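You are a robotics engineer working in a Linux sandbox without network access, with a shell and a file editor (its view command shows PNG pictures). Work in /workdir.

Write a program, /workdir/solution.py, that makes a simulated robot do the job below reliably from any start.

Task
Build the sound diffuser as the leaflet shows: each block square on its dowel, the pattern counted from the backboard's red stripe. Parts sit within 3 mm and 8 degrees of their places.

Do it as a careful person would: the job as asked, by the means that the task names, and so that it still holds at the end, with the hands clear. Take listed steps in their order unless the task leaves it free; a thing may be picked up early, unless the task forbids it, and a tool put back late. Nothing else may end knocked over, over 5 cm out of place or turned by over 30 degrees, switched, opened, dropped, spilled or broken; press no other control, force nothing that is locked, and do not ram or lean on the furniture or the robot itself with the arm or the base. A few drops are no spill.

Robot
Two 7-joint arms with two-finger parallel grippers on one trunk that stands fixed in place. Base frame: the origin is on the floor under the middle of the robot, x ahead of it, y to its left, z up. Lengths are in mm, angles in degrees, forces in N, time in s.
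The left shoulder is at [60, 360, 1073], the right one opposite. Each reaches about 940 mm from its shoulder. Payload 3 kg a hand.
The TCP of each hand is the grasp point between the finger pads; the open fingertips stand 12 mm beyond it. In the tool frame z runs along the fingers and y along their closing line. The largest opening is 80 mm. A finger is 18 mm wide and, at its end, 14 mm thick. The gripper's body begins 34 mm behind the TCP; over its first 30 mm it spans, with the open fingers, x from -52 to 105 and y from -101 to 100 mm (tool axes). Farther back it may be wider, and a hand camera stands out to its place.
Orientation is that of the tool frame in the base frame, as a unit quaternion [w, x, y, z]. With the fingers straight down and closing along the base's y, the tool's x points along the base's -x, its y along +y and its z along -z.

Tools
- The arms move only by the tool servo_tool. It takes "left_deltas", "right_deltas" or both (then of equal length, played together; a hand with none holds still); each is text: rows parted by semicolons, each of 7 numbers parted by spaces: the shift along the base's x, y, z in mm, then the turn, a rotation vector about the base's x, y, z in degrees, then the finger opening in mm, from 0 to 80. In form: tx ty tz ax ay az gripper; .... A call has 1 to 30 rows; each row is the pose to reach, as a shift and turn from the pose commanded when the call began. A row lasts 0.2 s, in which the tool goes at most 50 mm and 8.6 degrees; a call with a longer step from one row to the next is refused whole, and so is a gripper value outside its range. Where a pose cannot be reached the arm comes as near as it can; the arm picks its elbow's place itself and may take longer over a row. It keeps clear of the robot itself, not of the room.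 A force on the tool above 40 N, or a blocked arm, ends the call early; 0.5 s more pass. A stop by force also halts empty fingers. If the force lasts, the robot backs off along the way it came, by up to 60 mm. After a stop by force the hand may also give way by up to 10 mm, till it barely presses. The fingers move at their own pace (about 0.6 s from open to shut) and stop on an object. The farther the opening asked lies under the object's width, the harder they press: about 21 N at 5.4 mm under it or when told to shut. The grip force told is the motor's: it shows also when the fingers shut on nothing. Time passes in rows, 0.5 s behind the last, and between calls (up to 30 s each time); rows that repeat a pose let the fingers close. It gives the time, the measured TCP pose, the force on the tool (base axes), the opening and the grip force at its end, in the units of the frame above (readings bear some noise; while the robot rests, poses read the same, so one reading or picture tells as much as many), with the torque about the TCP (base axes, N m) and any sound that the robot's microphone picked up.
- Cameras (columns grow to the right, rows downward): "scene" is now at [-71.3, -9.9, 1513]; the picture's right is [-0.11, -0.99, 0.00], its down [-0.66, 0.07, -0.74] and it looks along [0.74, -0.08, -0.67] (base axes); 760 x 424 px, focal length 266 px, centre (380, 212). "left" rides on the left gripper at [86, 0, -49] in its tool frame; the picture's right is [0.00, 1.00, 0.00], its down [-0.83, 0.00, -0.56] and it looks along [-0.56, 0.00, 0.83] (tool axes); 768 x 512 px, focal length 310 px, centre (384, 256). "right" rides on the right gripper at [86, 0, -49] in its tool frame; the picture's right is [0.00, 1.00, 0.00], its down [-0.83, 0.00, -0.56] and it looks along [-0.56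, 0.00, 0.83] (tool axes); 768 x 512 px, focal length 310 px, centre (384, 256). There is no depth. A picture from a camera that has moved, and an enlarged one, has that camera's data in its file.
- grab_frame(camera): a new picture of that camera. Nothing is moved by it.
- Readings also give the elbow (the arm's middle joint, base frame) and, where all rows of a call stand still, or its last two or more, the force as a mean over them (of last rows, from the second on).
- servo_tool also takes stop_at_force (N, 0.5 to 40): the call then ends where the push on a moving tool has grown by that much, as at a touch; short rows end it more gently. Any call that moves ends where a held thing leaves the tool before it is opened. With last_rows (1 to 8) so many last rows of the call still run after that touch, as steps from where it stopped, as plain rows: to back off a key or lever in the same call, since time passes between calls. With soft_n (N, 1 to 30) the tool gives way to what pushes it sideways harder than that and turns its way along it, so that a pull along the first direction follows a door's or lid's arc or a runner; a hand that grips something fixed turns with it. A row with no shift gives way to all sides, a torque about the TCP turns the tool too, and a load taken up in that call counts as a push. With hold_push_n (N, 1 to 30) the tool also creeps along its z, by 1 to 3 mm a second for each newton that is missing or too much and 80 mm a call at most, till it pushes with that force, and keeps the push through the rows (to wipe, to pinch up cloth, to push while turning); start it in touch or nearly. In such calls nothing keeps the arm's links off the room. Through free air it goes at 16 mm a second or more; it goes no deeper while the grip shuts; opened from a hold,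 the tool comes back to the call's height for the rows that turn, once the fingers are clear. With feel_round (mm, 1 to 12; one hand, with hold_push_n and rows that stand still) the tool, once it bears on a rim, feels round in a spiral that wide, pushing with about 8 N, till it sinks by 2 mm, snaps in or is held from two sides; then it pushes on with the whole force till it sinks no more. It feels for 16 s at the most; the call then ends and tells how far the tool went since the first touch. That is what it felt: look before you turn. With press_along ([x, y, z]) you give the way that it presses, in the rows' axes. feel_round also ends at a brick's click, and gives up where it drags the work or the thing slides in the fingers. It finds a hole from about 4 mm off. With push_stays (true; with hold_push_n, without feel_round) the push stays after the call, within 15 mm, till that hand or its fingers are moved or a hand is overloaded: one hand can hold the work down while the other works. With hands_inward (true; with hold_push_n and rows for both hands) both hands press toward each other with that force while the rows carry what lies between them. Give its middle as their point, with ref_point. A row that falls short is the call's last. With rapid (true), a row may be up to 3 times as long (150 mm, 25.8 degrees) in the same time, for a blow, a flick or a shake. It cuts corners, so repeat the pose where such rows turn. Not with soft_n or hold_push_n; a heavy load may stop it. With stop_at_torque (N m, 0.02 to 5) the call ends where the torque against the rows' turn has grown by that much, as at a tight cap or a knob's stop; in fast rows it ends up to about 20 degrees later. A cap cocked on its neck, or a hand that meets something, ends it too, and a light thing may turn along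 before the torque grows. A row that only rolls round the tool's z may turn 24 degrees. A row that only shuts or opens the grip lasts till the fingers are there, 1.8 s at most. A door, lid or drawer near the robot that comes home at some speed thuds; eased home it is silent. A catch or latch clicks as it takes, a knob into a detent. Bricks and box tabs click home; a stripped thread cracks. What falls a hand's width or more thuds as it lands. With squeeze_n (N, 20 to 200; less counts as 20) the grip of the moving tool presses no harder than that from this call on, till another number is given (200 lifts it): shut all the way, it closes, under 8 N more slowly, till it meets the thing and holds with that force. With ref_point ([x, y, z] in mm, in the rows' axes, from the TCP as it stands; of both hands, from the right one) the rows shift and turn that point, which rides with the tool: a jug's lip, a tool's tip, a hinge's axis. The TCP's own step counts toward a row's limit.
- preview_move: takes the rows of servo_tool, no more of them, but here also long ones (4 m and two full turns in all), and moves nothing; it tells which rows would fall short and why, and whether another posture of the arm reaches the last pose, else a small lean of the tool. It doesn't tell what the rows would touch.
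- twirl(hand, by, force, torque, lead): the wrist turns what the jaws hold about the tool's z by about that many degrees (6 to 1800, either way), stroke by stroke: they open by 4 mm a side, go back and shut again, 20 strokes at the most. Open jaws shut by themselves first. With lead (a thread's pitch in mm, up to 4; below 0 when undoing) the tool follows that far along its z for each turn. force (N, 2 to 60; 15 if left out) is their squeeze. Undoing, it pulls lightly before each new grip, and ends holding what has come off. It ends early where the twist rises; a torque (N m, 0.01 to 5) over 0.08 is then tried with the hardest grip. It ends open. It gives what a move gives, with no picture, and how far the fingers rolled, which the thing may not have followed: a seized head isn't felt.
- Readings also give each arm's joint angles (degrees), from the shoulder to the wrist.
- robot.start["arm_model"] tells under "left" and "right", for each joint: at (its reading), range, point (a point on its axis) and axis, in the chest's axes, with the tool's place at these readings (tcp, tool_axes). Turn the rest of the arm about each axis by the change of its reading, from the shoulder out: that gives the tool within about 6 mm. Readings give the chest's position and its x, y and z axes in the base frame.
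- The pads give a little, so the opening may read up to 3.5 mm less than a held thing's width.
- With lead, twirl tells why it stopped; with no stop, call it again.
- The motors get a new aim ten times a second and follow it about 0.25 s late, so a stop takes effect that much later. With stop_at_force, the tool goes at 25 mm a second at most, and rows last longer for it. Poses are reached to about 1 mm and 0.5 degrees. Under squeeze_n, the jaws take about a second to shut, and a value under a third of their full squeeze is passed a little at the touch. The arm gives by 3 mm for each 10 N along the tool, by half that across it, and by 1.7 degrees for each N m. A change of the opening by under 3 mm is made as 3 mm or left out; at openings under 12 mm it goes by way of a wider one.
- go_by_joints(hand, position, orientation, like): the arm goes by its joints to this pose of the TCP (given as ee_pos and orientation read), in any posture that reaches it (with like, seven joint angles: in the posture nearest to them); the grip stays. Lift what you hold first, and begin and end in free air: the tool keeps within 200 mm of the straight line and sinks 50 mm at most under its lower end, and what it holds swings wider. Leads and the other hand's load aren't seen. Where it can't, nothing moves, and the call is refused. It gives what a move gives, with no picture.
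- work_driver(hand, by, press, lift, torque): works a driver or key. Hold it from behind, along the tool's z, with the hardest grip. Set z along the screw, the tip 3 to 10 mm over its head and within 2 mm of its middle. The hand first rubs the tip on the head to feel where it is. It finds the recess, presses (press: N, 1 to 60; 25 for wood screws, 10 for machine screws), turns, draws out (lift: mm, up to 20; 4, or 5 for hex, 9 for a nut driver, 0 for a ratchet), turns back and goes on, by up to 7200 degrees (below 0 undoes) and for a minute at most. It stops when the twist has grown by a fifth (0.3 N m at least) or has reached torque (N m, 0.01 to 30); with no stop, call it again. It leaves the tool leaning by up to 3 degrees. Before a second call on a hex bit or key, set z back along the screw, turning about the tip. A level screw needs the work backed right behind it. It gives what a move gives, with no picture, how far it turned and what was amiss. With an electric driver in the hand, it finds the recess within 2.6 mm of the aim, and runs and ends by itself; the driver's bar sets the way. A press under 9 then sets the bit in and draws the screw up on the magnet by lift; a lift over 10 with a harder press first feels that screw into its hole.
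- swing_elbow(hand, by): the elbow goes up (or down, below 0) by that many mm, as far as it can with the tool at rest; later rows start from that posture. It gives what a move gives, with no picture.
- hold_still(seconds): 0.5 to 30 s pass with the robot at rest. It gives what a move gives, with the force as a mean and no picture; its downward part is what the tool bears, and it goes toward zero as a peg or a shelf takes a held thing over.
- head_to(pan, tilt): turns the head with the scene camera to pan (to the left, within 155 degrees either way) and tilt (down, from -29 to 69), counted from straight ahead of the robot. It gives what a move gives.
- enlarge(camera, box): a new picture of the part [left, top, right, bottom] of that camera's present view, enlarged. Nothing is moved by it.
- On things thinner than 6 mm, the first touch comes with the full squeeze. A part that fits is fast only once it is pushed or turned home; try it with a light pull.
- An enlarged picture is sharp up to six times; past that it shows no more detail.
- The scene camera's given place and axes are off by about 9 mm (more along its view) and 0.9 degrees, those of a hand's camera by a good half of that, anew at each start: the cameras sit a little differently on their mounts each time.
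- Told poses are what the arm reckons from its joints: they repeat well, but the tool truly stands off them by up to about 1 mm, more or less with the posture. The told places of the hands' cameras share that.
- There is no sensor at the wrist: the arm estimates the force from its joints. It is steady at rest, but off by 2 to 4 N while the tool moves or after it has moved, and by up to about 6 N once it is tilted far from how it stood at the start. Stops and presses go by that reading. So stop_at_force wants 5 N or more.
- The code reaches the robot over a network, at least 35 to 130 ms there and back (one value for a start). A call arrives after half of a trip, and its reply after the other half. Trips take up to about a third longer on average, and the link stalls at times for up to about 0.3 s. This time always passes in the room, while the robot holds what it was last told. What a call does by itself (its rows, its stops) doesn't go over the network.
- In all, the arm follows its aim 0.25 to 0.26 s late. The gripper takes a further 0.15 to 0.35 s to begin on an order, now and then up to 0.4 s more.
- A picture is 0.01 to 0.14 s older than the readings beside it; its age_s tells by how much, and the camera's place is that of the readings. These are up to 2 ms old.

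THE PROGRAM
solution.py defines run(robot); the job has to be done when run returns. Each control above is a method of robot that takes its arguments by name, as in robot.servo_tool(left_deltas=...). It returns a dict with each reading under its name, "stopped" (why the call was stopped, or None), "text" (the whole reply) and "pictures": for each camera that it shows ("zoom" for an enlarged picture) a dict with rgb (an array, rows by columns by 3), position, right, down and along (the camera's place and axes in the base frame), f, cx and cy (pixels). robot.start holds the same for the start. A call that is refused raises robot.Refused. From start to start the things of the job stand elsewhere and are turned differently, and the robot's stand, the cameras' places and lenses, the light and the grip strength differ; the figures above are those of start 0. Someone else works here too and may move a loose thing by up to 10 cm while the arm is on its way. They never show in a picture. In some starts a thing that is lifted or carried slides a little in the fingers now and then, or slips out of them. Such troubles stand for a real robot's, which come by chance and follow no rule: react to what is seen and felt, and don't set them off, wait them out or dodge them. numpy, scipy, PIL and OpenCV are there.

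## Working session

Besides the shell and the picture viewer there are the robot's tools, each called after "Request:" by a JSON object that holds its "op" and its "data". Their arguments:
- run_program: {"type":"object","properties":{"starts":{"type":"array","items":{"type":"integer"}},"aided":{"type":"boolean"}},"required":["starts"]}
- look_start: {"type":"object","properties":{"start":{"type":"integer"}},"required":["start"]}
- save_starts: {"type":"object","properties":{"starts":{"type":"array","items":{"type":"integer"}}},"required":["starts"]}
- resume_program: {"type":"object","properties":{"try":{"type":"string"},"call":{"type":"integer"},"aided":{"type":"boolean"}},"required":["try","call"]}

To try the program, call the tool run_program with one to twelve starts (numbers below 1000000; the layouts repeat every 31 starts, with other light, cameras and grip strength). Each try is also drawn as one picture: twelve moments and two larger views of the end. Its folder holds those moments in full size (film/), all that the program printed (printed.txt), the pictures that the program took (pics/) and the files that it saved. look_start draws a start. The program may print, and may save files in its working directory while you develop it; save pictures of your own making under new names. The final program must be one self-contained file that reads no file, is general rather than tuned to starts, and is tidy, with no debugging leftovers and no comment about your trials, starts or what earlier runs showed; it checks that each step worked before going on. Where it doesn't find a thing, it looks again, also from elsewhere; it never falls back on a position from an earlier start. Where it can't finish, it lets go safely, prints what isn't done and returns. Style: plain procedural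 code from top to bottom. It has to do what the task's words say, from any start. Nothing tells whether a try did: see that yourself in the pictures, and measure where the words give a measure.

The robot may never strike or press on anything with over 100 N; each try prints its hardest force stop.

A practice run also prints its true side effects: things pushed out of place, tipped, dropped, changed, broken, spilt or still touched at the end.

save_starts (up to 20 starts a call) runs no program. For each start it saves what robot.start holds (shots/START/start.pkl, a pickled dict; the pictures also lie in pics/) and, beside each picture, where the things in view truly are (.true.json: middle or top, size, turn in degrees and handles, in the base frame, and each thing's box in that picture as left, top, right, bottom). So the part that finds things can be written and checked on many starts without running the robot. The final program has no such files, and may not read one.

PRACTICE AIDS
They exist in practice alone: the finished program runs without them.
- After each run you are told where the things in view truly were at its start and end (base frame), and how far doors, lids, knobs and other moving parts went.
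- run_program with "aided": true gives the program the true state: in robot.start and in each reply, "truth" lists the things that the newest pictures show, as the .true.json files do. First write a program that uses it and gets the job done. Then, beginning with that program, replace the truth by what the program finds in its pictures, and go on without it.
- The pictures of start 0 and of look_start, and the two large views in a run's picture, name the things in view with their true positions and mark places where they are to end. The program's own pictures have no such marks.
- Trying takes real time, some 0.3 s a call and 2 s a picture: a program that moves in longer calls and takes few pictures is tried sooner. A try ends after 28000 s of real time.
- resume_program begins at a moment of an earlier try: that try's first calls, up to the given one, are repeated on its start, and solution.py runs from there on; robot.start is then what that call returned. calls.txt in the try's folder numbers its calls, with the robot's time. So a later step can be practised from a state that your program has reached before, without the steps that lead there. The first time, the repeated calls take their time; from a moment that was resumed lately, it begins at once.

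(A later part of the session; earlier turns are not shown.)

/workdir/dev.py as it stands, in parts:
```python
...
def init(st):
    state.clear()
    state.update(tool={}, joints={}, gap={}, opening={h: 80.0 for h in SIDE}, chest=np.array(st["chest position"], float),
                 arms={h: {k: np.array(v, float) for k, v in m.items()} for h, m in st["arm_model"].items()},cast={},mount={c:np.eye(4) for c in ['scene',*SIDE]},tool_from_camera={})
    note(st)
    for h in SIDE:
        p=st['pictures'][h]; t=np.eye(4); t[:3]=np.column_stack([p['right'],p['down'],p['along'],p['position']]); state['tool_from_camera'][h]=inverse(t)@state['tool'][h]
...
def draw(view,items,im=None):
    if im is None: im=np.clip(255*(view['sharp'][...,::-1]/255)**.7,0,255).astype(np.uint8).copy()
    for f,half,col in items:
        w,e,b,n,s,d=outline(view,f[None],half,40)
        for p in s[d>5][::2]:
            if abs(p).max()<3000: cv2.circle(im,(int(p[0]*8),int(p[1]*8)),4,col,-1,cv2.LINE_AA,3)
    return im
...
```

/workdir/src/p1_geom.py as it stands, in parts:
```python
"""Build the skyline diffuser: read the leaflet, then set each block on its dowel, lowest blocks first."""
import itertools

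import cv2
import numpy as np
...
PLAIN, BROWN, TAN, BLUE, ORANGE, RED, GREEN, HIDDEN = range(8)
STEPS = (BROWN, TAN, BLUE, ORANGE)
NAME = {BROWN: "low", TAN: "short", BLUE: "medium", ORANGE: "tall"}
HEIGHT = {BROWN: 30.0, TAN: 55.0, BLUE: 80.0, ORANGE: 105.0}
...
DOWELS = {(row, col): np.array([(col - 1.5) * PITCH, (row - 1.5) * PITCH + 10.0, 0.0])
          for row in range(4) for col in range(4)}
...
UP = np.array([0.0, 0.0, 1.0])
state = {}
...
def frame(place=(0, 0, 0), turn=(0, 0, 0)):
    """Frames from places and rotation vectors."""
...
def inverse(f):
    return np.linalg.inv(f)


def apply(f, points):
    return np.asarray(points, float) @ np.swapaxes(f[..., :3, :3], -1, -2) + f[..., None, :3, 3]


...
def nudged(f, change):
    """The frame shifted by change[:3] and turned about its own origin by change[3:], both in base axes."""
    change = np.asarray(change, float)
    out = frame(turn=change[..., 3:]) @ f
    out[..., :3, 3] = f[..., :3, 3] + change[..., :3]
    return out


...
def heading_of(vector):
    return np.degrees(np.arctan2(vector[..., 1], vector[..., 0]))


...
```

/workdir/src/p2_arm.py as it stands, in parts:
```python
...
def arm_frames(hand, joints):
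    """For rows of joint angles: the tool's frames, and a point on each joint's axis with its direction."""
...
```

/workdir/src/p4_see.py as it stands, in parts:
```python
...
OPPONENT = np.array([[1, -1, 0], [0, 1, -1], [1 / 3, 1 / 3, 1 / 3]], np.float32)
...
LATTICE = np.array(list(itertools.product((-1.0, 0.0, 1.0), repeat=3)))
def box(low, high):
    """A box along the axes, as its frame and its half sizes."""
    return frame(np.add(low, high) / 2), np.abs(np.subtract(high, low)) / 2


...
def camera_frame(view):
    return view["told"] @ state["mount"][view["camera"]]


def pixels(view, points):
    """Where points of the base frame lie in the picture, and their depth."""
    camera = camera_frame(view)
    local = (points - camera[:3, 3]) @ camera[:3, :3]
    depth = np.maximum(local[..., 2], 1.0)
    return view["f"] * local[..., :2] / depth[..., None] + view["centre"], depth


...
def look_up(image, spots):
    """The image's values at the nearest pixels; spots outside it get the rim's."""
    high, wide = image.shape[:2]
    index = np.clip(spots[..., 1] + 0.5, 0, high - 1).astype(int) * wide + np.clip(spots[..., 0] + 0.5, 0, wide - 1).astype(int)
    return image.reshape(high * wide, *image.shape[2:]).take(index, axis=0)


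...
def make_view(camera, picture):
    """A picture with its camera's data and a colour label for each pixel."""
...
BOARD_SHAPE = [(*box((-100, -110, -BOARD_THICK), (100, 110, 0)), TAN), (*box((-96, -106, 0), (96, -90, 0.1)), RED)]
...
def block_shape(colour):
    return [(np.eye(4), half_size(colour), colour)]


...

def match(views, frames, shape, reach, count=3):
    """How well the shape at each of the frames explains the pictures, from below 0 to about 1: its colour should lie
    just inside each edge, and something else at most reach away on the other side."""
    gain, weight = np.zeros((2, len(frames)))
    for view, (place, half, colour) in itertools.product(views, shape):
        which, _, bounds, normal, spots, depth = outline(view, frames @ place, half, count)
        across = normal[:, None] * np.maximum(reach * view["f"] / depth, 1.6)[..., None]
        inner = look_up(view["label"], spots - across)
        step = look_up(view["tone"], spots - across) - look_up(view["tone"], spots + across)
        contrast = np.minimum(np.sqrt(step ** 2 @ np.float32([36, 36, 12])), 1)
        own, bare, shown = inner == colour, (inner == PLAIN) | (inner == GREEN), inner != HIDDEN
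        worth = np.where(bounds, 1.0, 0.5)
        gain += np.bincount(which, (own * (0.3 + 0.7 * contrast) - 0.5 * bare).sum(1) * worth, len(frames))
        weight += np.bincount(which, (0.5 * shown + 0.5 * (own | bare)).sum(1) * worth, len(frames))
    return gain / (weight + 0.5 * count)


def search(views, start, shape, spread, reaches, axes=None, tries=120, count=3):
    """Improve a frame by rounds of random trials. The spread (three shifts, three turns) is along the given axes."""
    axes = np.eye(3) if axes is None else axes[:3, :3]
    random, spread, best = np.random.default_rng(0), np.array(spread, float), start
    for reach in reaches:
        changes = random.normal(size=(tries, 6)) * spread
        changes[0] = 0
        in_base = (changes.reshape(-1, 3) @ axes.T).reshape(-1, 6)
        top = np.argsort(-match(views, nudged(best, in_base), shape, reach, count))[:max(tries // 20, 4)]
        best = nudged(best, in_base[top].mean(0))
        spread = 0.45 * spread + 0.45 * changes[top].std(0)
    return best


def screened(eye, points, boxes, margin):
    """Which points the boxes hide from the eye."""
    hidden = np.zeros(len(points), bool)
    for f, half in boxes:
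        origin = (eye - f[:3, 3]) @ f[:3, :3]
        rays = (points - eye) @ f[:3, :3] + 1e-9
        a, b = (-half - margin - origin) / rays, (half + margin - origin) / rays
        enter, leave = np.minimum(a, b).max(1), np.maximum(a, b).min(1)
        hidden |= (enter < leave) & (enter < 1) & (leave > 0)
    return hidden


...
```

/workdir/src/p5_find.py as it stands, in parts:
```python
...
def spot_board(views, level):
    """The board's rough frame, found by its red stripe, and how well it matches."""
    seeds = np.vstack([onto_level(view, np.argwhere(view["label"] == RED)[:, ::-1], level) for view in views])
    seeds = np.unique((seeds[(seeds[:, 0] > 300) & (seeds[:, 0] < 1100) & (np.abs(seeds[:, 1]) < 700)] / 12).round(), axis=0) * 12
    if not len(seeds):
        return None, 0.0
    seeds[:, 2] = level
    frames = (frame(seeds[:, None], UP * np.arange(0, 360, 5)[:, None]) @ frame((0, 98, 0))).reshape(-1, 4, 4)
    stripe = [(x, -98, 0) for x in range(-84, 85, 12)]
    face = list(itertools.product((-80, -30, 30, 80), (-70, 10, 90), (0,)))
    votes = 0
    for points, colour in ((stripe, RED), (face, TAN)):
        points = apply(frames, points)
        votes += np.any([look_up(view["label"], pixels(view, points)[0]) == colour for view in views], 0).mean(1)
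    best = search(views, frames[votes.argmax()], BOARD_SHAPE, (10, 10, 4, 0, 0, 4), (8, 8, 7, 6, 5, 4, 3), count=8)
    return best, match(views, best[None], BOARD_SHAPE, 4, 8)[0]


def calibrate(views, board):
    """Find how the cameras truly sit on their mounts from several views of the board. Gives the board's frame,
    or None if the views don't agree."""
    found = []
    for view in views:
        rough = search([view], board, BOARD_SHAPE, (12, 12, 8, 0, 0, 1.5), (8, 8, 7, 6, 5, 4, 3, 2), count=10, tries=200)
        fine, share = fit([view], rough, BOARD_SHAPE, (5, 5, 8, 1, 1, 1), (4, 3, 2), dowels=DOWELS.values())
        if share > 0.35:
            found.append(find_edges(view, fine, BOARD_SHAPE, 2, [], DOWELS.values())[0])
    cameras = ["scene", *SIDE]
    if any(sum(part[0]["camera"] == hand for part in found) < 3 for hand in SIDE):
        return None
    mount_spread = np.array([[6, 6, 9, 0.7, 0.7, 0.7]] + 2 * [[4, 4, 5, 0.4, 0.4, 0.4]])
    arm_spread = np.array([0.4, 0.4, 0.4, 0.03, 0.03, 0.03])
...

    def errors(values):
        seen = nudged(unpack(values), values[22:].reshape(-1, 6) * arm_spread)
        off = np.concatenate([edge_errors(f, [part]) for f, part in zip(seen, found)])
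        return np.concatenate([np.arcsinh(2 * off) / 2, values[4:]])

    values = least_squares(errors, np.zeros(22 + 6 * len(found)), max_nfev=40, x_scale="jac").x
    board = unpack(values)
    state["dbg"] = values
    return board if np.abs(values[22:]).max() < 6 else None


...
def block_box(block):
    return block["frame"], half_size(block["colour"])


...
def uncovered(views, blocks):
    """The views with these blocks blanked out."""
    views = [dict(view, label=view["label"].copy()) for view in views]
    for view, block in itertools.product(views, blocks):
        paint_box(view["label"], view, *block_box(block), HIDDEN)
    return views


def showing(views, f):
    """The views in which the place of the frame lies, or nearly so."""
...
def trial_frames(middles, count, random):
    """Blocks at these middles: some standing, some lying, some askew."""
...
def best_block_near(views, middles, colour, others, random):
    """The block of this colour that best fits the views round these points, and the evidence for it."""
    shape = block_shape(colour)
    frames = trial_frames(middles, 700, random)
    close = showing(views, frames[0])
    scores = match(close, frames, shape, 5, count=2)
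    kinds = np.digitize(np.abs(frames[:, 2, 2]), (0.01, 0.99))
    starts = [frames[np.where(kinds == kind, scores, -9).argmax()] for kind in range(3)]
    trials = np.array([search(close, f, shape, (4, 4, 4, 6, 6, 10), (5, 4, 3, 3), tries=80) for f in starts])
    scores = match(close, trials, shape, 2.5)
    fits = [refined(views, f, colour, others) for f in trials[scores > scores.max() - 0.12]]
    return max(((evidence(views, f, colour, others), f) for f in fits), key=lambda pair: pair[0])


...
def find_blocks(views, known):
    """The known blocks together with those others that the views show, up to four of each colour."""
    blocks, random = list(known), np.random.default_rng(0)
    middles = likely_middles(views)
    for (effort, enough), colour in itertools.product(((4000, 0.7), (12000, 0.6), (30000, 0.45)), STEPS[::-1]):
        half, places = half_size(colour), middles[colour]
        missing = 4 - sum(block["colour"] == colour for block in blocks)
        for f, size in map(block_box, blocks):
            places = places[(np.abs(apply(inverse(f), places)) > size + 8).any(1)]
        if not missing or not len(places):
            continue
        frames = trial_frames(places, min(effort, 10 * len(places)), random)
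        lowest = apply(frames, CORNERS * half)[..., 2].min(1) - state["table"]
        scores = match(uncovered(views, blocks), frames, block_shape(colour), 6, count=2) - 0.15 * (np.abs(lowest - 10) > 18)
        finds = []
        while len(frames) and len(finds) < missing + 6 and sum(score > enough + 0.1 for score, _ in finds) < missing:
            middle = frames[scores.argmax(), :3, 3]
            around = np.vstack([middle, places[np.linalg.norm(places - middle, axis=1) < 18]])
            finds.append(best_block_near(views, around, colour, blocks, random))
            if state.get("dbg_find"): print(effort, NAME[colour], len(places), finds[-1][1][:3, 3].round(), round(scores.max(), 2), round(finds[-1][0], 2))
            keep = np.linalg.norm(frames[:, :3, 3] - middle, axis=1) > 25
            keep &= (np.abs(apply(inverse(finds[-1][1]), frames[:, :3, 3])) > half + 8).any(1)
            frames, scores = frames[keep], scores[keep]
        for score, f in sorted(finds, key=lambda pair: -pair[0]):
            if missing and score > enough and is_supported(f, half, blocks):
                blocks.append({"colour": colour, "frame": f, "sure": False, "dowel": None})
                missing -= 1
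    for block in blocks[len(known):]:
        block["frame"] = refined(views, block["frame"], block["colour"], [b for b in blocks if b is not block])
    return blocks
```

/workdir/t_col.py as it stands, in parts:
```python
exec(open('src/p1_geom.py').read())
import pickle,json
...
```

View /workdir/pics/a.png

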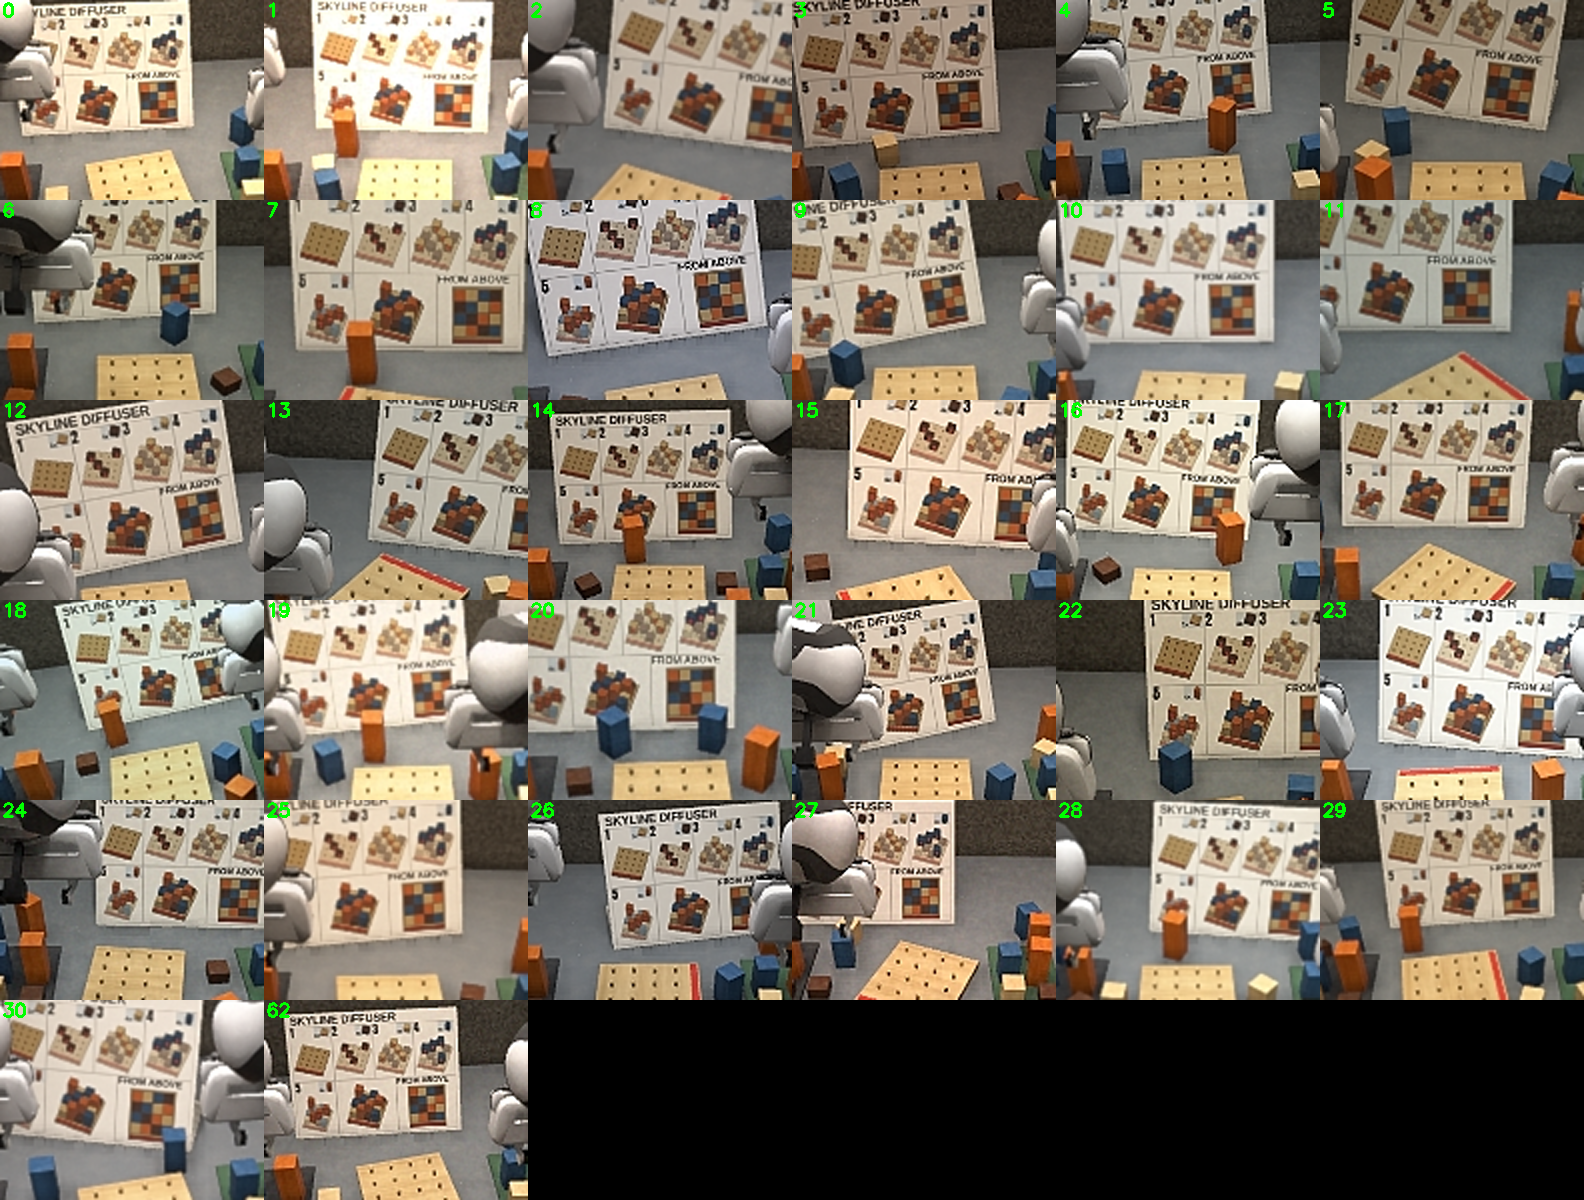

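```bash
cd /workdir && python - <<'E'
import re
p=open('src/p4_see.py').read()
old=p[p.index('def search('):p.index('def screened(')]
new='''def search(score, start, spread, reaches, axes=None, tries=120):
    """Improve a frame by rounds of random trials that score(frames, reach) judges.
    The spread (three shifts, three turns) is along the given axes."""
    axes = np.eye(3) if axes is None else axes[:3, :3]
    random, spread, best = np.random.default_rng(0), np.array(spread, float), start
    for reach in reaches:
        changes = random.normal(size=(tries, 6)) * spread
        changes[0] = 0
        in_base = (changes.reshape(-1, 3) @ axes.T).reshape(-1, 6)
        top = np.argsort(-score(nudged(best, in_base), reach))[:max(tries // 20, 4)]
        best = nudged(best, in_base[top].mean(0))
        spread = 0.45 * spread + 0.45 * changes[top].std(0)
    return best


'''
p=p.replace(old,new)
p=p.replace('def match(views, frames, shape, reach, count=3):','def match(views, shape, frames, reach, count=3):')
open('src/p4_see.py','w').write(p)
p=open('src/p5_find.py').read()
p=p.replace('''    best = search(views, frames[votes.argmax()], BOARD_SHAPE, (10, 10, 4, 0, 0, 4), (8, 8, 7, 6, 5, 4, 3), count=8)
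    return best, match(views, best[None], BOARD_SHAPE, 4, 8)[0]''','''    score = partial(match, views, BOARD_SHAPE, count=8)
    best = search(score, frames[votes.argmax()], (10, 10, 4, 0, 0, 4), (8, 8, 7, 6, 5, 4, 3))
    return best, score(best[None], 4)[0]''')
p=p.replace('''search([view], board, BOARD_SHAPE, (12, 12, 8, 0, 0, 1.5), (8, 8, 7, 6, 5, 4, 3, 2), count=10, tries=200)''','''search(partial(match, [view], BOARD_SHAPE, count=10), board, (12, 12, 8, 0, 0, 1.5), (8, 8, 7, 6, 5, 4, 3, 2), tries=200)''')
p=p.replace('''    shape = block_shape(colour)
    frames = trial_frames(middles, 700, random)
    close = showing(views, frames[0])
    scores = match(close, frames, shape, 5, count=2)''','''    frames = trial_frames(middles, 700, random)
    score = partial(match, showing(views, frames[0]), block_shape(colour))
    scores = score(frames, 5, count=2)''')
p=p.replace('search(close, f, shape, (4, 4, 4, 6, 6, 10)','search(score, f, (4, 4, 4, 6, 6, 10)').replace('match(close, trials, shape, 2.5)','score(trials, 2.5)')
p=p.replace('match(uncovered(views, blocks), frames, block_shape(colour), 6, count=2)','match(uncovered(views, blocks), block_shape(colour), frames, 6, count=2)')
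p=p.replace('    state["dbg"] = values\n','')
p=re.sub(r' +if state.get\("dbg_find"\).*\n','',p)
p=p.replace('(30000, 0.45)','(30000, 0.5)')
open('src/p5_find.py','w').write(p)
p=open('src/p1_geom.py').read()
p=p.replace('import itertools\n','import itertools\nfrom functools import partial\n')
open('src/p1_geom.py','w').write(p)
E
cat > src/p6_leaflet.py <<'E'

# ---------------------------------------------------------------- reading the leaflet
# The leaflet's frame lies in the middle of its lower edge, with x to the reader's right and y up the sheet.
# The panel "from above" shows the board at a smaller scale.

SHEET = box((-211, 0, -3), (211, 302, 0))
PANEL = frame((127, 63.5, 0)) @ np.diag([0.47, 0.47, 1, 1])
# The printed colours as the logarithm of their share of the paper's red, green and blue.
INKS = {BROWN: (-0.9, -1.15, -1.2), TAN: (-0.3, -0.45, -0.85), BLUE: (-1.2, -0.85, -0.55), ORANGE: (-0.3, -0.9, -1.4)}


def rectangle(half_x, half_y, count):
    """Points round a rectangle, and the outward direction at each."""
    outward = np.repeat([[1.0, 0, 0], [0, 1, 0], [-1, 0, 0], [0, -1, 0]], count, 0)
    along = np.cross(UP, outward) * np.tile(np.linspace(-0.9, 0.9, count), 4)[:, None]
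    return (outward + along) * (half_x, half_y, 0), outward


def leaflet_match(views, frames, reach):
    """How well the leaflet at each of the frames explains the pictures, up to about 1: the paper is paler than
    what lies round it and than the panel, whose stripe is red."""
    sheet, outward = rectangle(*SHEET[1][:2], 6)
    rim = apply(SHEET[0], sheet)
    panel, away = rectangle(100, 110, 4)
    rims, to_paper = np.vstack([rim, apply(PANEL, panel)]), reach * np.vstack([-outward, away])
    stripe = apply(PANEL, [(x, -98, 0) for x in range(-75, 76, 30)])
    gain, weight = np.zeros((2, len(frames)))
    for view in views:
        paper, other, red = (pixels(view, apply(frames, points))[0] for points in (rims + to_paper, rims - to_paper, stripe))
        shown = (look_up(view["label"], paper) != HIDDEN) & (look_up(view["label"], other) != HIDDEN)
        step = np.log((look_up(view["sharp"], paper)[..., 2] + 4) / (look_up(view["sharp"], other)[..., 2] + 4))
        gain += (shown * np.clip(step / 0.4, -1, 1)).sum(1) + (look_up(view["label"], red) == RED).sum(1)
        weight += shown.sum(1) + (look_up(view["label"], red) != HIDDEN).sum(1)
    return gain / (weight + 10)


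def spot_leaflet(views):
    """The frame of the leaflet that leans back on the table, and how well it matches."""
    middle = state["board"][:3, 3]
    places = [(x, middle[1] + y, state["table"] + 2) for x in range(850, 1200, 10) for y in range(-400, 400, 10)]
    frames = (frame(np.array(places)[:, None], UP * np.arange(-120, -59, 4)[:, None]) @ frame(turn=(59, 0, 0))).reshape(-1, 4, 4)
    rough = frames[leaflet_match(views[:1], frames, 9).argmax()]
    best = search(partial(leaflet_match, views), rough, (8, 8, 4, 0.5, 2, 2), (9, 8, 7, 6, 5, 4, 3, 2.5, 2), tries=400)
    return best, leaflet_match(views, best[None], 4)[0]


def read_pattern(views, leaflet):
    """The colour that the leaflet shows on each dowel, or None if the views leave any doubt."""
    cells = apply(leaflet @ PANEL, np.array(list(DOWELS.values()))[:, None] + 9 * LATTICE[1::3])
    margin = apply(leaflet @ PANEL, rectangle(114, 122, 6)[0])
    votes = np.zeros((len(DOWELS), len(STEPS)))
    for view in views:
        spots, around = pixels(view, cells)[0], pixels(view, margin)[0]
        around = around[look_up(view["label"], around) != HIDDEN]
        if len(around) >= 6:
            paper = np.percentile(look_up(view["sharp"], around), 70, axis=0)
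            ink = np.log((np.median(look_up(view["sharp"], spots), 1) + 4) / (paper + 4))
            state.setdefault("inks", []).append(ink[(look_up(view["label"], spots) != HIDDEN).all(1)] if 0 else np.where((look_up(view["label"], spots) != HIDDEN).all(1)[:, None], ink, np.nan))
            unlike = ((ink[:, None] - np.array([INKS[colour] for colour in STEPS])) @ OPPONENT.T) ** 2 @ (1, 1, 0.3)
            votes[np.arange(len(DOWELS)), unlike.argmin(1)] += (look_up(view["label"], spots) != HIDDEN).all(1)
    colours = np.array(STEPS)[votes.argmax(1)]
    if (votes.max(1) > 0.6 * votes.sum(1)).all() and all((colours == colour).sum() == 4 for colour in STEPS):
        return dict(zip(DOWELS, colours.tolist()))
    return None
E
cat > t_leaf.py <<'E'
from dev import *
ims=[]
for s in [25,12,3]:
    D=pickle.load(open(f'runs/009_start{s}/survey.pkl','rb')); init(D['start'])
    V=[make_view(l['cam'],l['pic']) for l in D['log'][1:]]
    state['mount'],b,B=pickle.load(open(f'runs/009_start{s}/cal.pkl','rb')); state['board']=b; state['table']=b[2,3]-18
    W=uncovered([V[3]]+V[4:],B); t=time.time()
    L,sc=spot_leaflet(W); print(L[:3,3],heading_of(L[:3,0]),np.degrees(np.arccos(L[2,2])),sc,time.time()-t, [round(leaflet_match([v],L[None],4)[0],2) for v in W])
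    P=read_pattern(W,L); print(P and list(P.values()))
    I=np.array(state['inks']); 
    if P:
        c=np.array(list(P.values()))
        for i in I: print(np.isfinite(i[:,0]).sum(),[np.nanmean(i[c==k],0).round(2).tolist() if np.isfinite(i[c==k]).any() else None for k in STEPS])
    for v in (W[0],W[-1]): ims.append(draw(v,[(L@SHEET[0],SHEET[1],(0,255,0))]+[(L@frame(apply(PANEL,[d])[0]),np.array([4,4,.1]),(255,255,255)) for d in DOWELS.values()]))
sheet(ims,2,size=(640,400))
E
python t_leaf.py
```

```text
[1011.76  -19.62  743.97] -79.28944972701885 60.21326369407761 0.950725759343898 0.5574867725372314 [np.float64(0.82), np.float64(0.77), np.float64(0.69), np.float64(0.64), np.float64(0.28), np.float64(0.62), np.float64(0.56), np.float64(0.76), np.float64(0.33), np.float64(0.38), np.float64(0.71)]
[2, 4, 1, 3, 3, 1, 4, 2, 1, 3, 2, 4, 4, 2, 3, 1]
16 [[-1.0800000429153442, -1.340000033378601, -1.4199999570846558], [-0.27000001072883606, -0.4399999976158142, -0.7699999809265137], [-1.2999999523162842, -1.0499999523162842, -0.7900000214576721], [-0.2800000011920929, -0.9100000262260437, -1.4500000476837158]]
15 [[-0.8799999952316284, -1.1699999570846558, -1.340000033378601], [-0.07999999821186066, -0.28999999165534973, -0.7099999785423279], [-1.0800000429153442, -0.8899999856948853, -0.7300000190734863], [-0.10000000149011612, -0.7599999904632568, -1.350000023841858]]
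14 [[-1.0199999809265137, -1.309999942779541, -1.409999966621399], [-0.20000000298023224, -0.4099999964237213, -0.7599999904632568], [-1.2200000286102295, -1.0199999809265137, -0.7799999713897705], [-0.5799999833106995, -1.1399999856948853, -1.5700000524520874]]
3 [[-0.9700000286102295, -1.25, -1.309999942779541], None, [-1.2000000476837158, -0.9800000190734863, -0.7200000286102295], [-0.18000000715255737, -0.8299999833106995, -1.340000033378601]]
1 [None, [-0.10999999940395355, -0.33000001311302185, -0.699999988079071], None, None]
3 [[-1.0700000524520874, -1.3200000524520874, -1.409999966621399], [-0.27000001072883606, -0.4300000071525574, -0.7599999904632568], [-1.2799999713897705, -1.0399999618530273, -0.7900000214576721], None]
16 [[-1.0499999523162842, -1.3200000524520874, -1.399999976158142], [-0.23999999463558197, -0.4300000071525574, -0.7599999904632568], [-1.25, -1.0399999618530273, -0.7900000214576721], [-0.25999999046325684, -0.8899999856948853, -1.4199999570846558]]
0 [None, None, None, None]
16 [[-1.0800000429153442, -1.3200000524520874, -1.399999976158142], [-0.25999999046325684, -0.41999998688697815, -0.7599999904632568], [-1.2899999618530273, -1.0399999618530273, -0.7799999713897705], [-0.27000001072883606, -0.8899999856948853, -1.4299999475479126]]
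[986.44   7.43 745.79] -74.33520111540473 60.094062024447155 0.9493195321824816 0.5548419952392578 [np.float64(0.81), np.float64(0.76), np.float64(0.5), np.float64(0.72), np.float64(0.37), np.float64(0.44), np.float64(0.35), np.float64(0.77), np.float64(0.23), np.float64(0.67), np.float64(0.72)]
[2, 4, 1, 3, 3, 1, 4, 2, 1, 3, 2, 4, 4, 2, 3, 1]
16 [[-1.159999966621399, -1.3700000047683716, -1.4299999475479126], [-0.3100000023841858, -0.4699999988079071, -0.7799999713897705], [-1.3799999952316284, -1.090000033378601, -0.800000011920929], [-0.33000001311302185, -0.9399999976158142, -1.440000057220459]]
16 [[-1.1299999952316284, -1.350000023841858, -1.4199999570846558], [-0.28999999165534973, -0.44999998807907104, -0.7699999809265137], [-1.340000033378601, -1.059999942779541, -0.8100000023841858], [-0.3100000023841858, -0.9200000166893005, -1.4199999570846558]]
0 [None, None, None, None]
15 [[-1.1299999952316284, -1.350000023841858, -1.409999966621399], [-0.28999999165534973, -0.44999998807907104, -0.7599999904632568], [-1.340000033378601, -1.059999942779541, -0.7900000214576721], [-0.3100000023841858, -0.9200000166893005, -1.4199999570846558]]
16 [[-1.149999976158142, -1.3700000047683716, -1.440000057220459], [-0.3100000023841858, -0.4699999988079071, -0.7799999713897705], [-1.3700000047683716, -1.090000033378601, -0.8100000023841858], [-0.3199999928474426, -0.9399999976158142, -1.4500000476837158]]
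1 [None, [-0.23999999463558197, -0.4000000059604645, -0.7200000286102295], None, None]
16 [[-1.149999976158142, -1.3600000143051147, -1.4299999475479126], [-0.3100000023841858, -0.46000000834465027, -0.7699999809265137], [-1.3700000047683716, -1.0800000429153442, -0.800000011920929], [-0.3199999928474426, -0.9300000071525574, -1.440000057220459]]
[965.96  28.48 744.39] -88.71701528462812 59.93986308258596 0.9610402264357527 0.5186681747436523 [np.float64(0.82), np.float64(0.78), np.float64(0.68), np.float64(0.68), np.float64(0.23), np.float64(0.63), np.float64(0.69), np.float64(0.76), np.float64(0.47), np.float64(0.63), np.float64(0.74)]
[2, 4, 1, 3, 3, 1, 4, 2, 1, 3, 2, 4, 4, 2, 3, 1]
16 [[-1.1699999570846558, -1.399999976158142, -1.4900000095367432], [-0.3100000023841858, -0.4699999988079071, -0.800000011920929], [-1.399999976158142, -1.1100000143051147, -0.8299999833106995], [-0.3199999928474426, -0.949999988079071, -1.5]]
16 [[-1.190000057220459, -1.440000057220459, -1.5099999904632568], [-0.3100000023841858, -0.4699999988079071, -0.8100000023841858], [-1.440000057220459, -1.1299999952316284, -0.8399999737739563], [-0.33000001311302185, -0.9599999785423279, -1.5199999809265137]]
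8 [[-1.1799999475479126, -1.399999976158142, -1.4700000286102295], [-0.3100000023841858, -0.4699999988079071, -0.800000011920929], [-1.409999966621399, -1.1100000143051147, -0.8399999737739563], [-0.3199999928474426, -0.949999988079071, -1.5]]
10 [[-1.1699999570846558, -1.409999966621399, -1.4700000286102295], [-0.28999999165534973, -0.4699999988079071, -0.7799999713897705], [-1.399999976158142, -1.1200000047683716, -0.8199999928474426], [-0.30000001192092896, -0.949999988079071, -1.4900000095367432]]
1 [None, [-0.30000001192092896, -0.46000000834465027, -0.7699999809265137], None, None]
10 [[-1.149999976158142, -1.3600000143051147, -1.4299999475479126], [-0.30000001192092896, -0.4699999988079071, -0.7699999809265137], [-1.3600000143051147, -1.0800000429153442, -0.8100000023841858], [-0.3199999928474426, -0.9399999976158142, -1.4500000476837158]]
16 [[-1.1699999570846558, -1.399999976158142, -1.4700000286102295], [-0.3100000023841858, -0.4699999988079071, -0.7900000214576721], [-1.3600000143051147, -1.090000033378601, -0.8199999928474426], [-0.33000001311302185, -0.949999988079071, -1.4800000190734863]]
0 [None, None, None, None]
1 [None, None, [-1.2899999618530273, -0.9800000190734863, -0.7200000286102295], None]
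16 [[-1.1699999570846558, -1.3899999856948853, -1.4700000286102295], [-0.3100000023841858, -0.4699999988079071, -0.7900000214576721], [-1.3799999952316284, -1.090000033378601, -0.8199999928474426], [-0.3199999928474426, -0.949999988079071, -1.4900000095367432]]
```

View /workdir/pics/a.png

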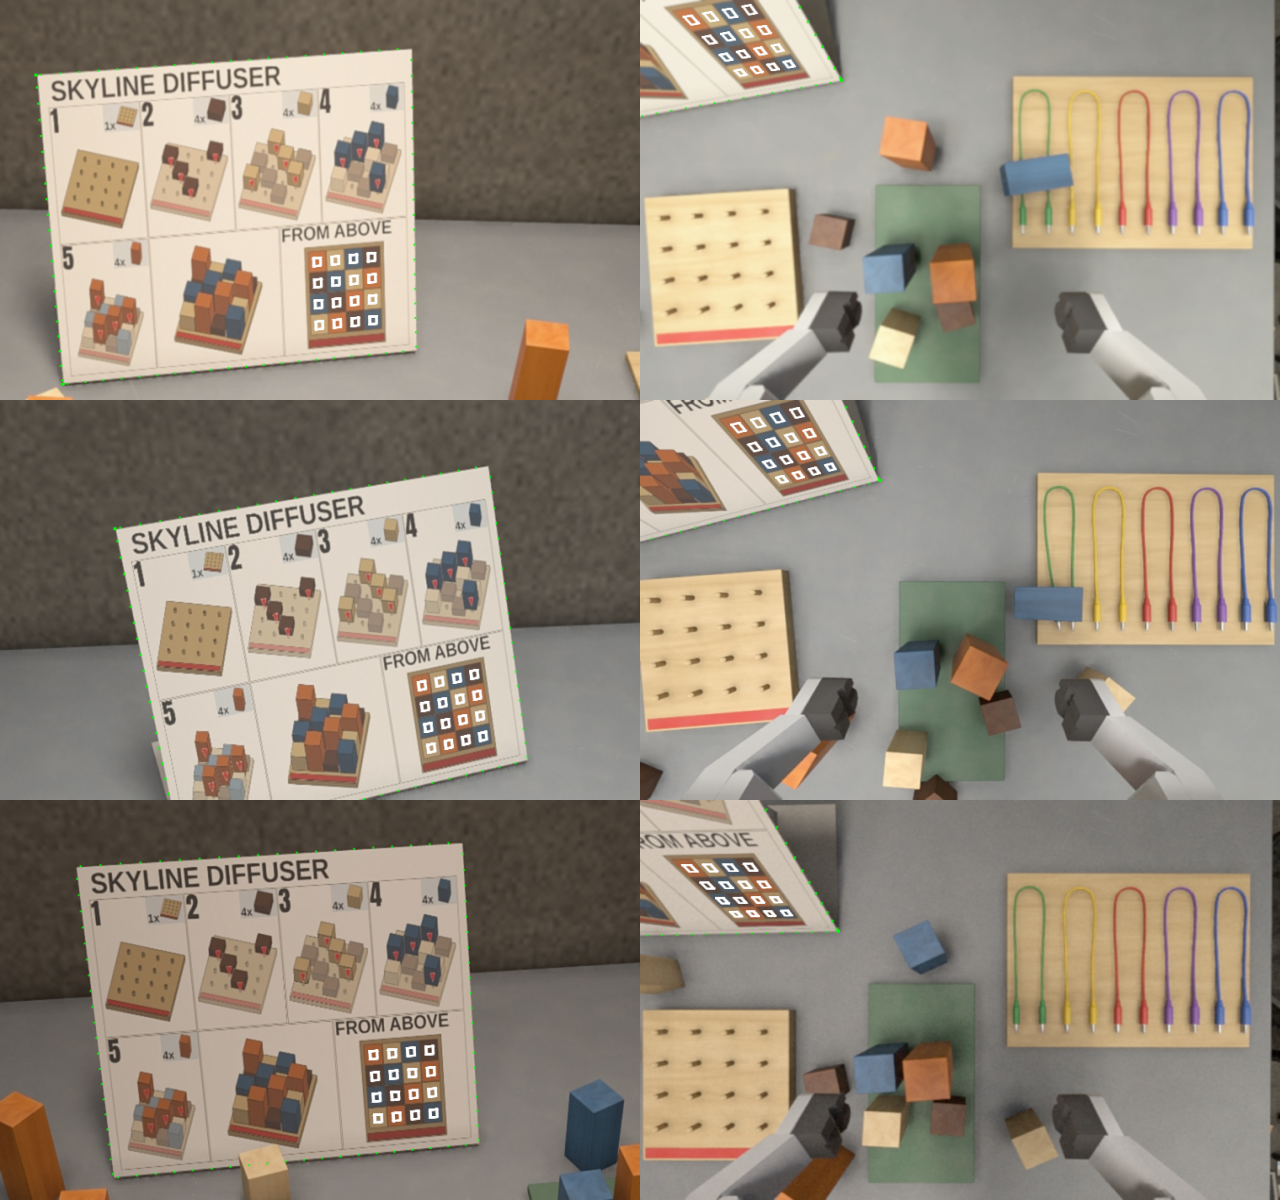

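```bash
cd /workdir && python - <<'E'
import re
p=open('src/p6_leaflet.py').read()
p=re.sub(r'INKS = .*\n','INKS = {BROWN: (-1.13, -1.36, -1.44), TAN: (-0.29, -0.45, -0.78), BLUE: (-1.33, -1.07, -0.8), ORANGE: (-0.3, -0.93, -1.46)}\n',p)
p=re.sub(r' +state.setdefault\("inks".*\n','',p).replace('turn=(59, 0, 0)','turn=(60, 0, 0)')
open('src/p6_leaflet.py','w').write(p)
E
cat > t_hole.py <<'E'
from dev import *
rows=[]
for s in [25,12,3]:
    D=pickle.load(open(f'runs/009_start{s}/survey.pkl','rb')); init(D['start'])
    V=[make_view(l['cam'],l['pic']) for l in D['log'][1:]]
    state['mount'],b,B=pickle.load(open(f'runs/009_start{s}/cal.pkl','rb'))
    tops=[]
    for x in B:
        f=x['frame']; h=HEIGHT[x['colour']]/2
        for end in (1,-1):
            ims=[]
            for v in V:
                eye=apply(inverse(f),[camera_frame(v)[:3,3]])[0]-[0,0,end*h]; cos=end*eye[2]/np.linalg.norm(eye)
                g=np.stack(np.meshgrid(np.linspace(-24,24,96),np.linspace(-24,24,96),[end*h]),-1).reshape(-1,3)
                sp,d=pixels(v,apply(f,g))
                c=apply(f,[[0,0,end*h]])
                if cos<0.2 or look_up(v['label'],pixels(v,c)[0])[0]==HIDDEN or screened(camera_frame(v)[:3,3],c,[block_box(o) for o in B if o is not x],1)[0]: continue
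                im=cv2.remap(v['sharp'],np.float32(sp.reshape(96,96,2)),None,cv2.INTER_CUBIC)[...,::-1]
                im=np.clip(im*130/np.median(im.max(2)),0,255).astype(np.uint8).copy(); cv2.putText(im,'%.1f %.1f'%(cos,v['f']/d.mean()),(2,10),0,.35,(255,255,255)); ims.append(im)
            if abs(f[2,2])<0.7: rows.append(ims[:12]); print(s,NAME[x['colour']],f[:3,3].round(),(end*f[:3,2]).round(2),len(ims))
            elif ims: tops.append(ims[-1])
    rows.append(tops[:12])
cv2.imwrite('pics/a.png',np.vstack([np.hstack(r+[np.zeros((96,96,3),np.uint8)]*(12-len(r))) for r in rows]))
E
python t_hole.py
```

```text
25 medium [615. 350. 761.] [ 0.13 -0.99 -0.02] 2
25 medium [615. 350. 761.] [-0.13  0.99  0.02] 0
25 medium [ 903. -495.  774.] [-0.16  0.99 -0.01] 3
25 medium [ 903. -495.  774.] [ 0.16 -0.99  0.01] 0
25 tall [831. 343. 760.] [ 0.5  -0.86 -0.01] 0
25 tall [831. 343. 760.] [-0.5   0.86  0.01] 1
12 medium [ 859. -425.  774.] [ 0.01  0.94 -0.35] 1
12 medium [ 859. -425.  774.] [-0.01 -0.94  0.35] 0
```

View /workdir/pics/a.png

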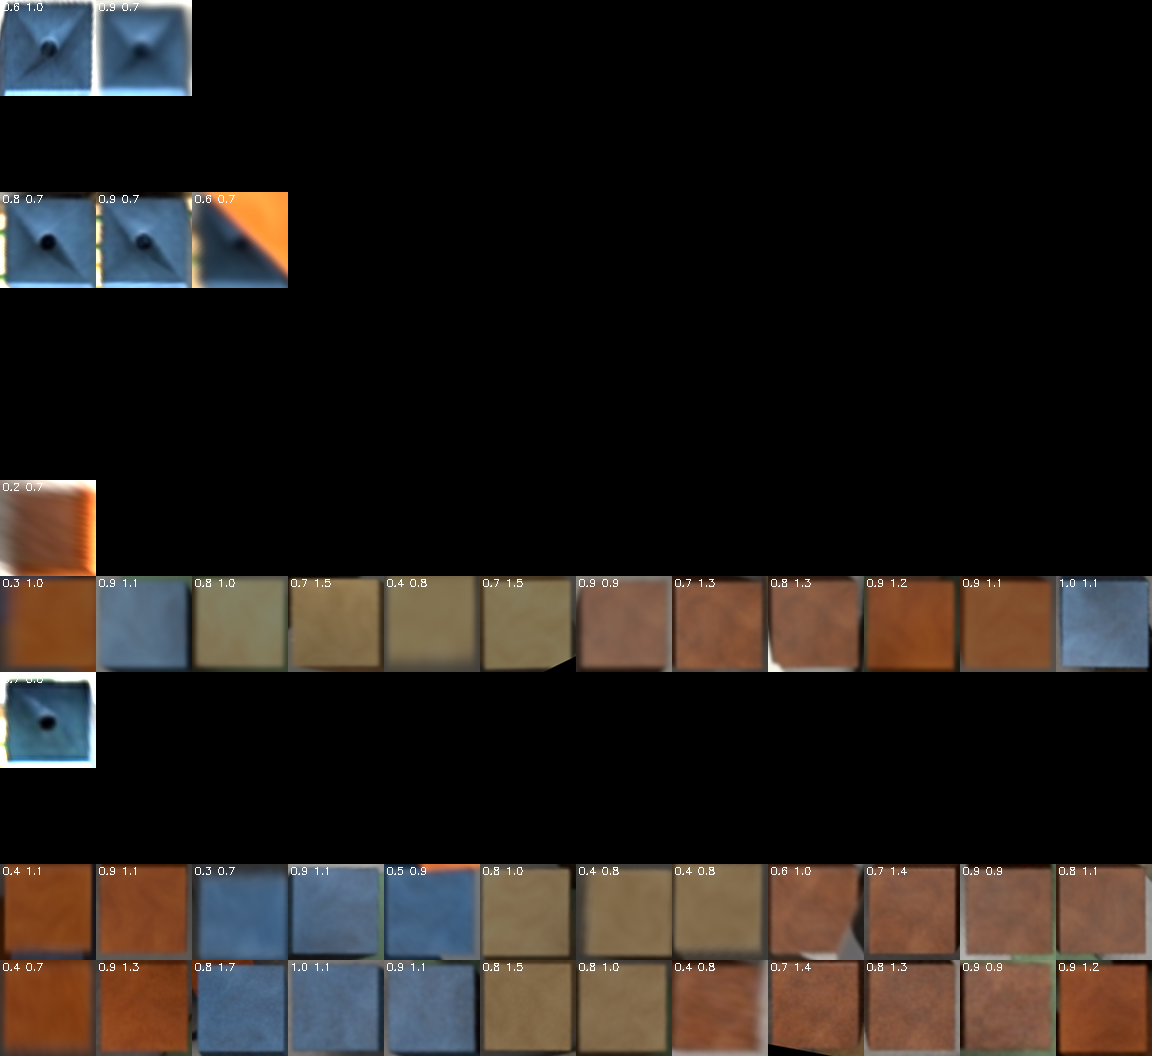

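```bash
cd /workdir && cat >> src/p5_find.py <<'E'


def find_hole(views, block):
    """Turn the block's frame so that its z points away from the hole, as far as the views show its ends."""
    f, verdict = block["frame"], 0.0
    screens = [block_box(other) for other in state["blocks"] if other is not block]
    ring = apply(frame(turn=UP * np.arange(0, 360, 30)[:, None]), [(11, 0, 0)])[:, 0]
    for view, end in itertools.product(views, (1, -1)):
        eye, middle = camera_frame(view)[:3, 3], UP * end * HEIGHT[block["colour"]] / 2
        sight = apply(inverse(f), [eye])[0] - middle
        points = apply(f, middle + np.vstack([ring, 2.5 * LATTICE[1::3]]))
        spots, depth = pixels(view, points)
        detail = end * sight[2] / np.linalg.norm(sight) * view["f"] / depth.mean()
        if detail > 0.25 and not (screened(eye, points, screens, 2) | (look_up(view["label"], spots) == HIDDEN)).any():
            shade = look_up(view["tone"], spots)[:, 2]
            darker = np.median(shade[:len(ring)]) - shade[len(ring):].min()
            state.setdefault("dbg_hole", []).append((round(float(detail), 2), round(float(darker), 2)))
            verdict += end * min(detail, 1.5) * np.clip((0.16 - darker) / 0.08, -2, 1)
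    block["sure"] = block["sure"] + verdict
    if block["sure"] + 0.1 * f[2, 2] < 0:
        block["frame"], block["sure"] = f @ frame(turn=(180, 0, 0)), -block["sure"]


def flat_spots(views):
    """Points on the table, each with its distance from the nearest rim of a mat, of the table or of a flat thing."""
    xs, ys = np.arange(420, 1000, 4.0), state["board"][1, 3] + np.arange(-700, 700, 4.0)
    grid = np.stack(np.meshgrid(xs, ys, [state["table"] + 4]), -1)[:, :, 0]
    shown, rims, pale = np.zeros((3, len(ys), len(xs)))
    kernel = np.ones((3, 3), np.uint8)
    for view in uncovered(views, state["blocks"]):
        spots = pixels(view, grid)[0]
        label, tone = look_up(view["label"], spots), cv2.medianBlur(look_up(view["tone"], spots), 3)
        clear = cv2.erode(np.uint8(label != HIDDEN), kernel, iterations=2)
        if (label == PLAIN).any():
            shown += clear
            rims += clear * (cv2.morphologyEx(tone, cv2.MORPH_GRADIENT, kernel) @ (2.0, 2.0, 1.0) > 0.3)
            pale += clear * (label == PLAIN) * (tone[..., 2] > np.percentile(tone[label == PLAIN, 2], 80) - 0.5)
    _, patches, sizes, _ = cv2.connectedComponentsWithStats(np.uint8((pale > 0.7 * shown) & (shown > 1)))
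    bare = np.argwhere(patches == 1 + sizes[1:, cv2.CC_STAT_AREA].argmax())[:, ::-1]
    taken = [(block["frame"][:2, 3] - grid[0, 0, :2]) / 4 for block in state["blocks"]]
    top = np.zeros(shown.shape, np.uint8)
    cv2.fillConvexPoly(top, cv2.convexHull(np.vstack([bare, *taken]).astype(np.int32)), 1)
    room = 4 * cv2.distanceTransform(top * np.uint8(rims <= 0.35 * shown), cv2.DIST_L2, 3)
    state["dbg_room"] = room
    return grid[::4, ::4].reshape(-1, 3), room[::4, ::4].ravel()
E
sed -i 's/"sure": False/"sure": 0.0/' src/p5_find.py
cat > t_flat.py <<'E'
from dev import *
ims=[]
for s in [25,12,3]:
    D=pickle.load(open(f'runs/009_start{s}/survey.pkl','rb')); init(D['start'])
    V=[make_view(l['cam'],l['pic']) for l in D['log'][1:]]
    state['mount'],b,B=pickle.load(open(f'runs/009_start{s}/cal.pkl','rb')); state['board']=b; state['table']=b[2,3]-18; state['blocks']=B
    for x in B:
        x['sure']=0.; find_hole(V,x)
    print([(round(x['sure'],1),round(x['frame'][2,2],1)) for x in B]); H=np.array(state['dbg_hole']); print(len(H),H[H[:,1]>0.07].tolist())
    t=time.time(); g,r=flat_spots(V[:3]+V[4:]); print(time.time()-t)
    room=state['dbg_room']; im=cv2.applyColorMap(np.uint8(np.clip(room*3,0,255)),cv2.COLORMAP_JET); im[room==0]=0
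    for x in B: cv2.circle(im,(int((x['frame'][0,3]-420)/4),int((x['frame'][1,3]-b[1,3]+700)/4)),5,(255,255,255),1)
    ims.append(im.transpose(1,0,2)[::-1,::-1].copy())
sheet(ims,1,size=(875,362))
j=np.array([[0,35,0,26.8,0,55,0.]]); t,p,a=arm_frames('left',j); print(p[0].round(),np.linalg.norm(p[0,5]-p[0,1]),np.linalg.norm(p[0,4]-p[0,1]),t[0,:3,3]); print(state['arms']['left']['range'].tolist())
E
python t_flat.py | sed 's/np.float64//g'
```

```text
[((3.3), (1.0)), ((2.4), (0.0)), ((4.3), (1.0)), ((4.8), (1.0)), ((4.8), (1.0)), ((4.1), (1.0)), ((3.2), (1.0)), ((6.2), (1.0)), ((5.6), (1.0)), ((5.2), (1.0)), ((3.6), (1.0)), ((3.4), (1.0)), ((2.4), (0.0)), ((3.6), (1.0)), ((3.8), (1.0)), (-0.0, (0.0))]
86 [[0.61, 0.94], [0.6, 0.8], [0.5, 0.08], [0.68, 0.08], [0.52, 0.09], [0.56, 2.02], [0.63, 1.27], [0.29, 0.09]]
0.058982133865356445
[((3.5), (1.0)), ((4.3), (1.0)), ((2.8), (1.0)), ((3.8), (1.0)), ((4.0), (1.0)), ((4.1), (1.0)), ((4.7), (1.0)), ((3.8), (1.0)), ((5.7), (1.0)), ((5.0), (1.0)), ((2.9), (1.0)), ((2.9), (1.0)), ((1.4), (1.0)), ((3.0), (1.0)), ((0.9), (0.3)), ((1.9), (1.0))]
75 [[0.63, 0.08], [0.47, 1.1]]
0.04894423484802246
[((3.4), (1.0)), ((4.8), (1.0)), ((6.0), (1.0)), ((3.4), (1.0)), ((5.0), (1.0)), ((7.9), (1.0)), ((5.6), (1.0)), ((4.4), (1.0)), ((6.2), (1.0)), ((6.0), (1.0)), ((3.6), (1.0)), ((3.5), (1.0)), ((4.3), (1.0)), ((3.5), (1.0)), ((3.0), (1.0)), ((4.0), (1.0))]
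108 [[0.71, 0.08], [0.56, 0.09], [0.91, 0.09], [0.68, 0.08], [0.61, 0.08], [1.14, 0.08], [1.08, 0.08]]
0.05141735076904297
[[  60.  360. 1073.]
 [  60.  360. 1073.]
 [ 241.  360. 1332.]
 [ 309.  360. 1285.]
 [ 608.  360. 1539.]
 [ 608.  360. 1539.]
 [ 744.  360. 1569.]] 719.3708999617257 719.3708999617257 [ 832.89  360.15 1523.83]
[[-164.0, 164.0], [-99.0, 99.0], [-164.0, 164.0], [6.0, 174.0], [-164.0, 164.0], [-33.0, 179.0], [-209.0, 119.0]]
```

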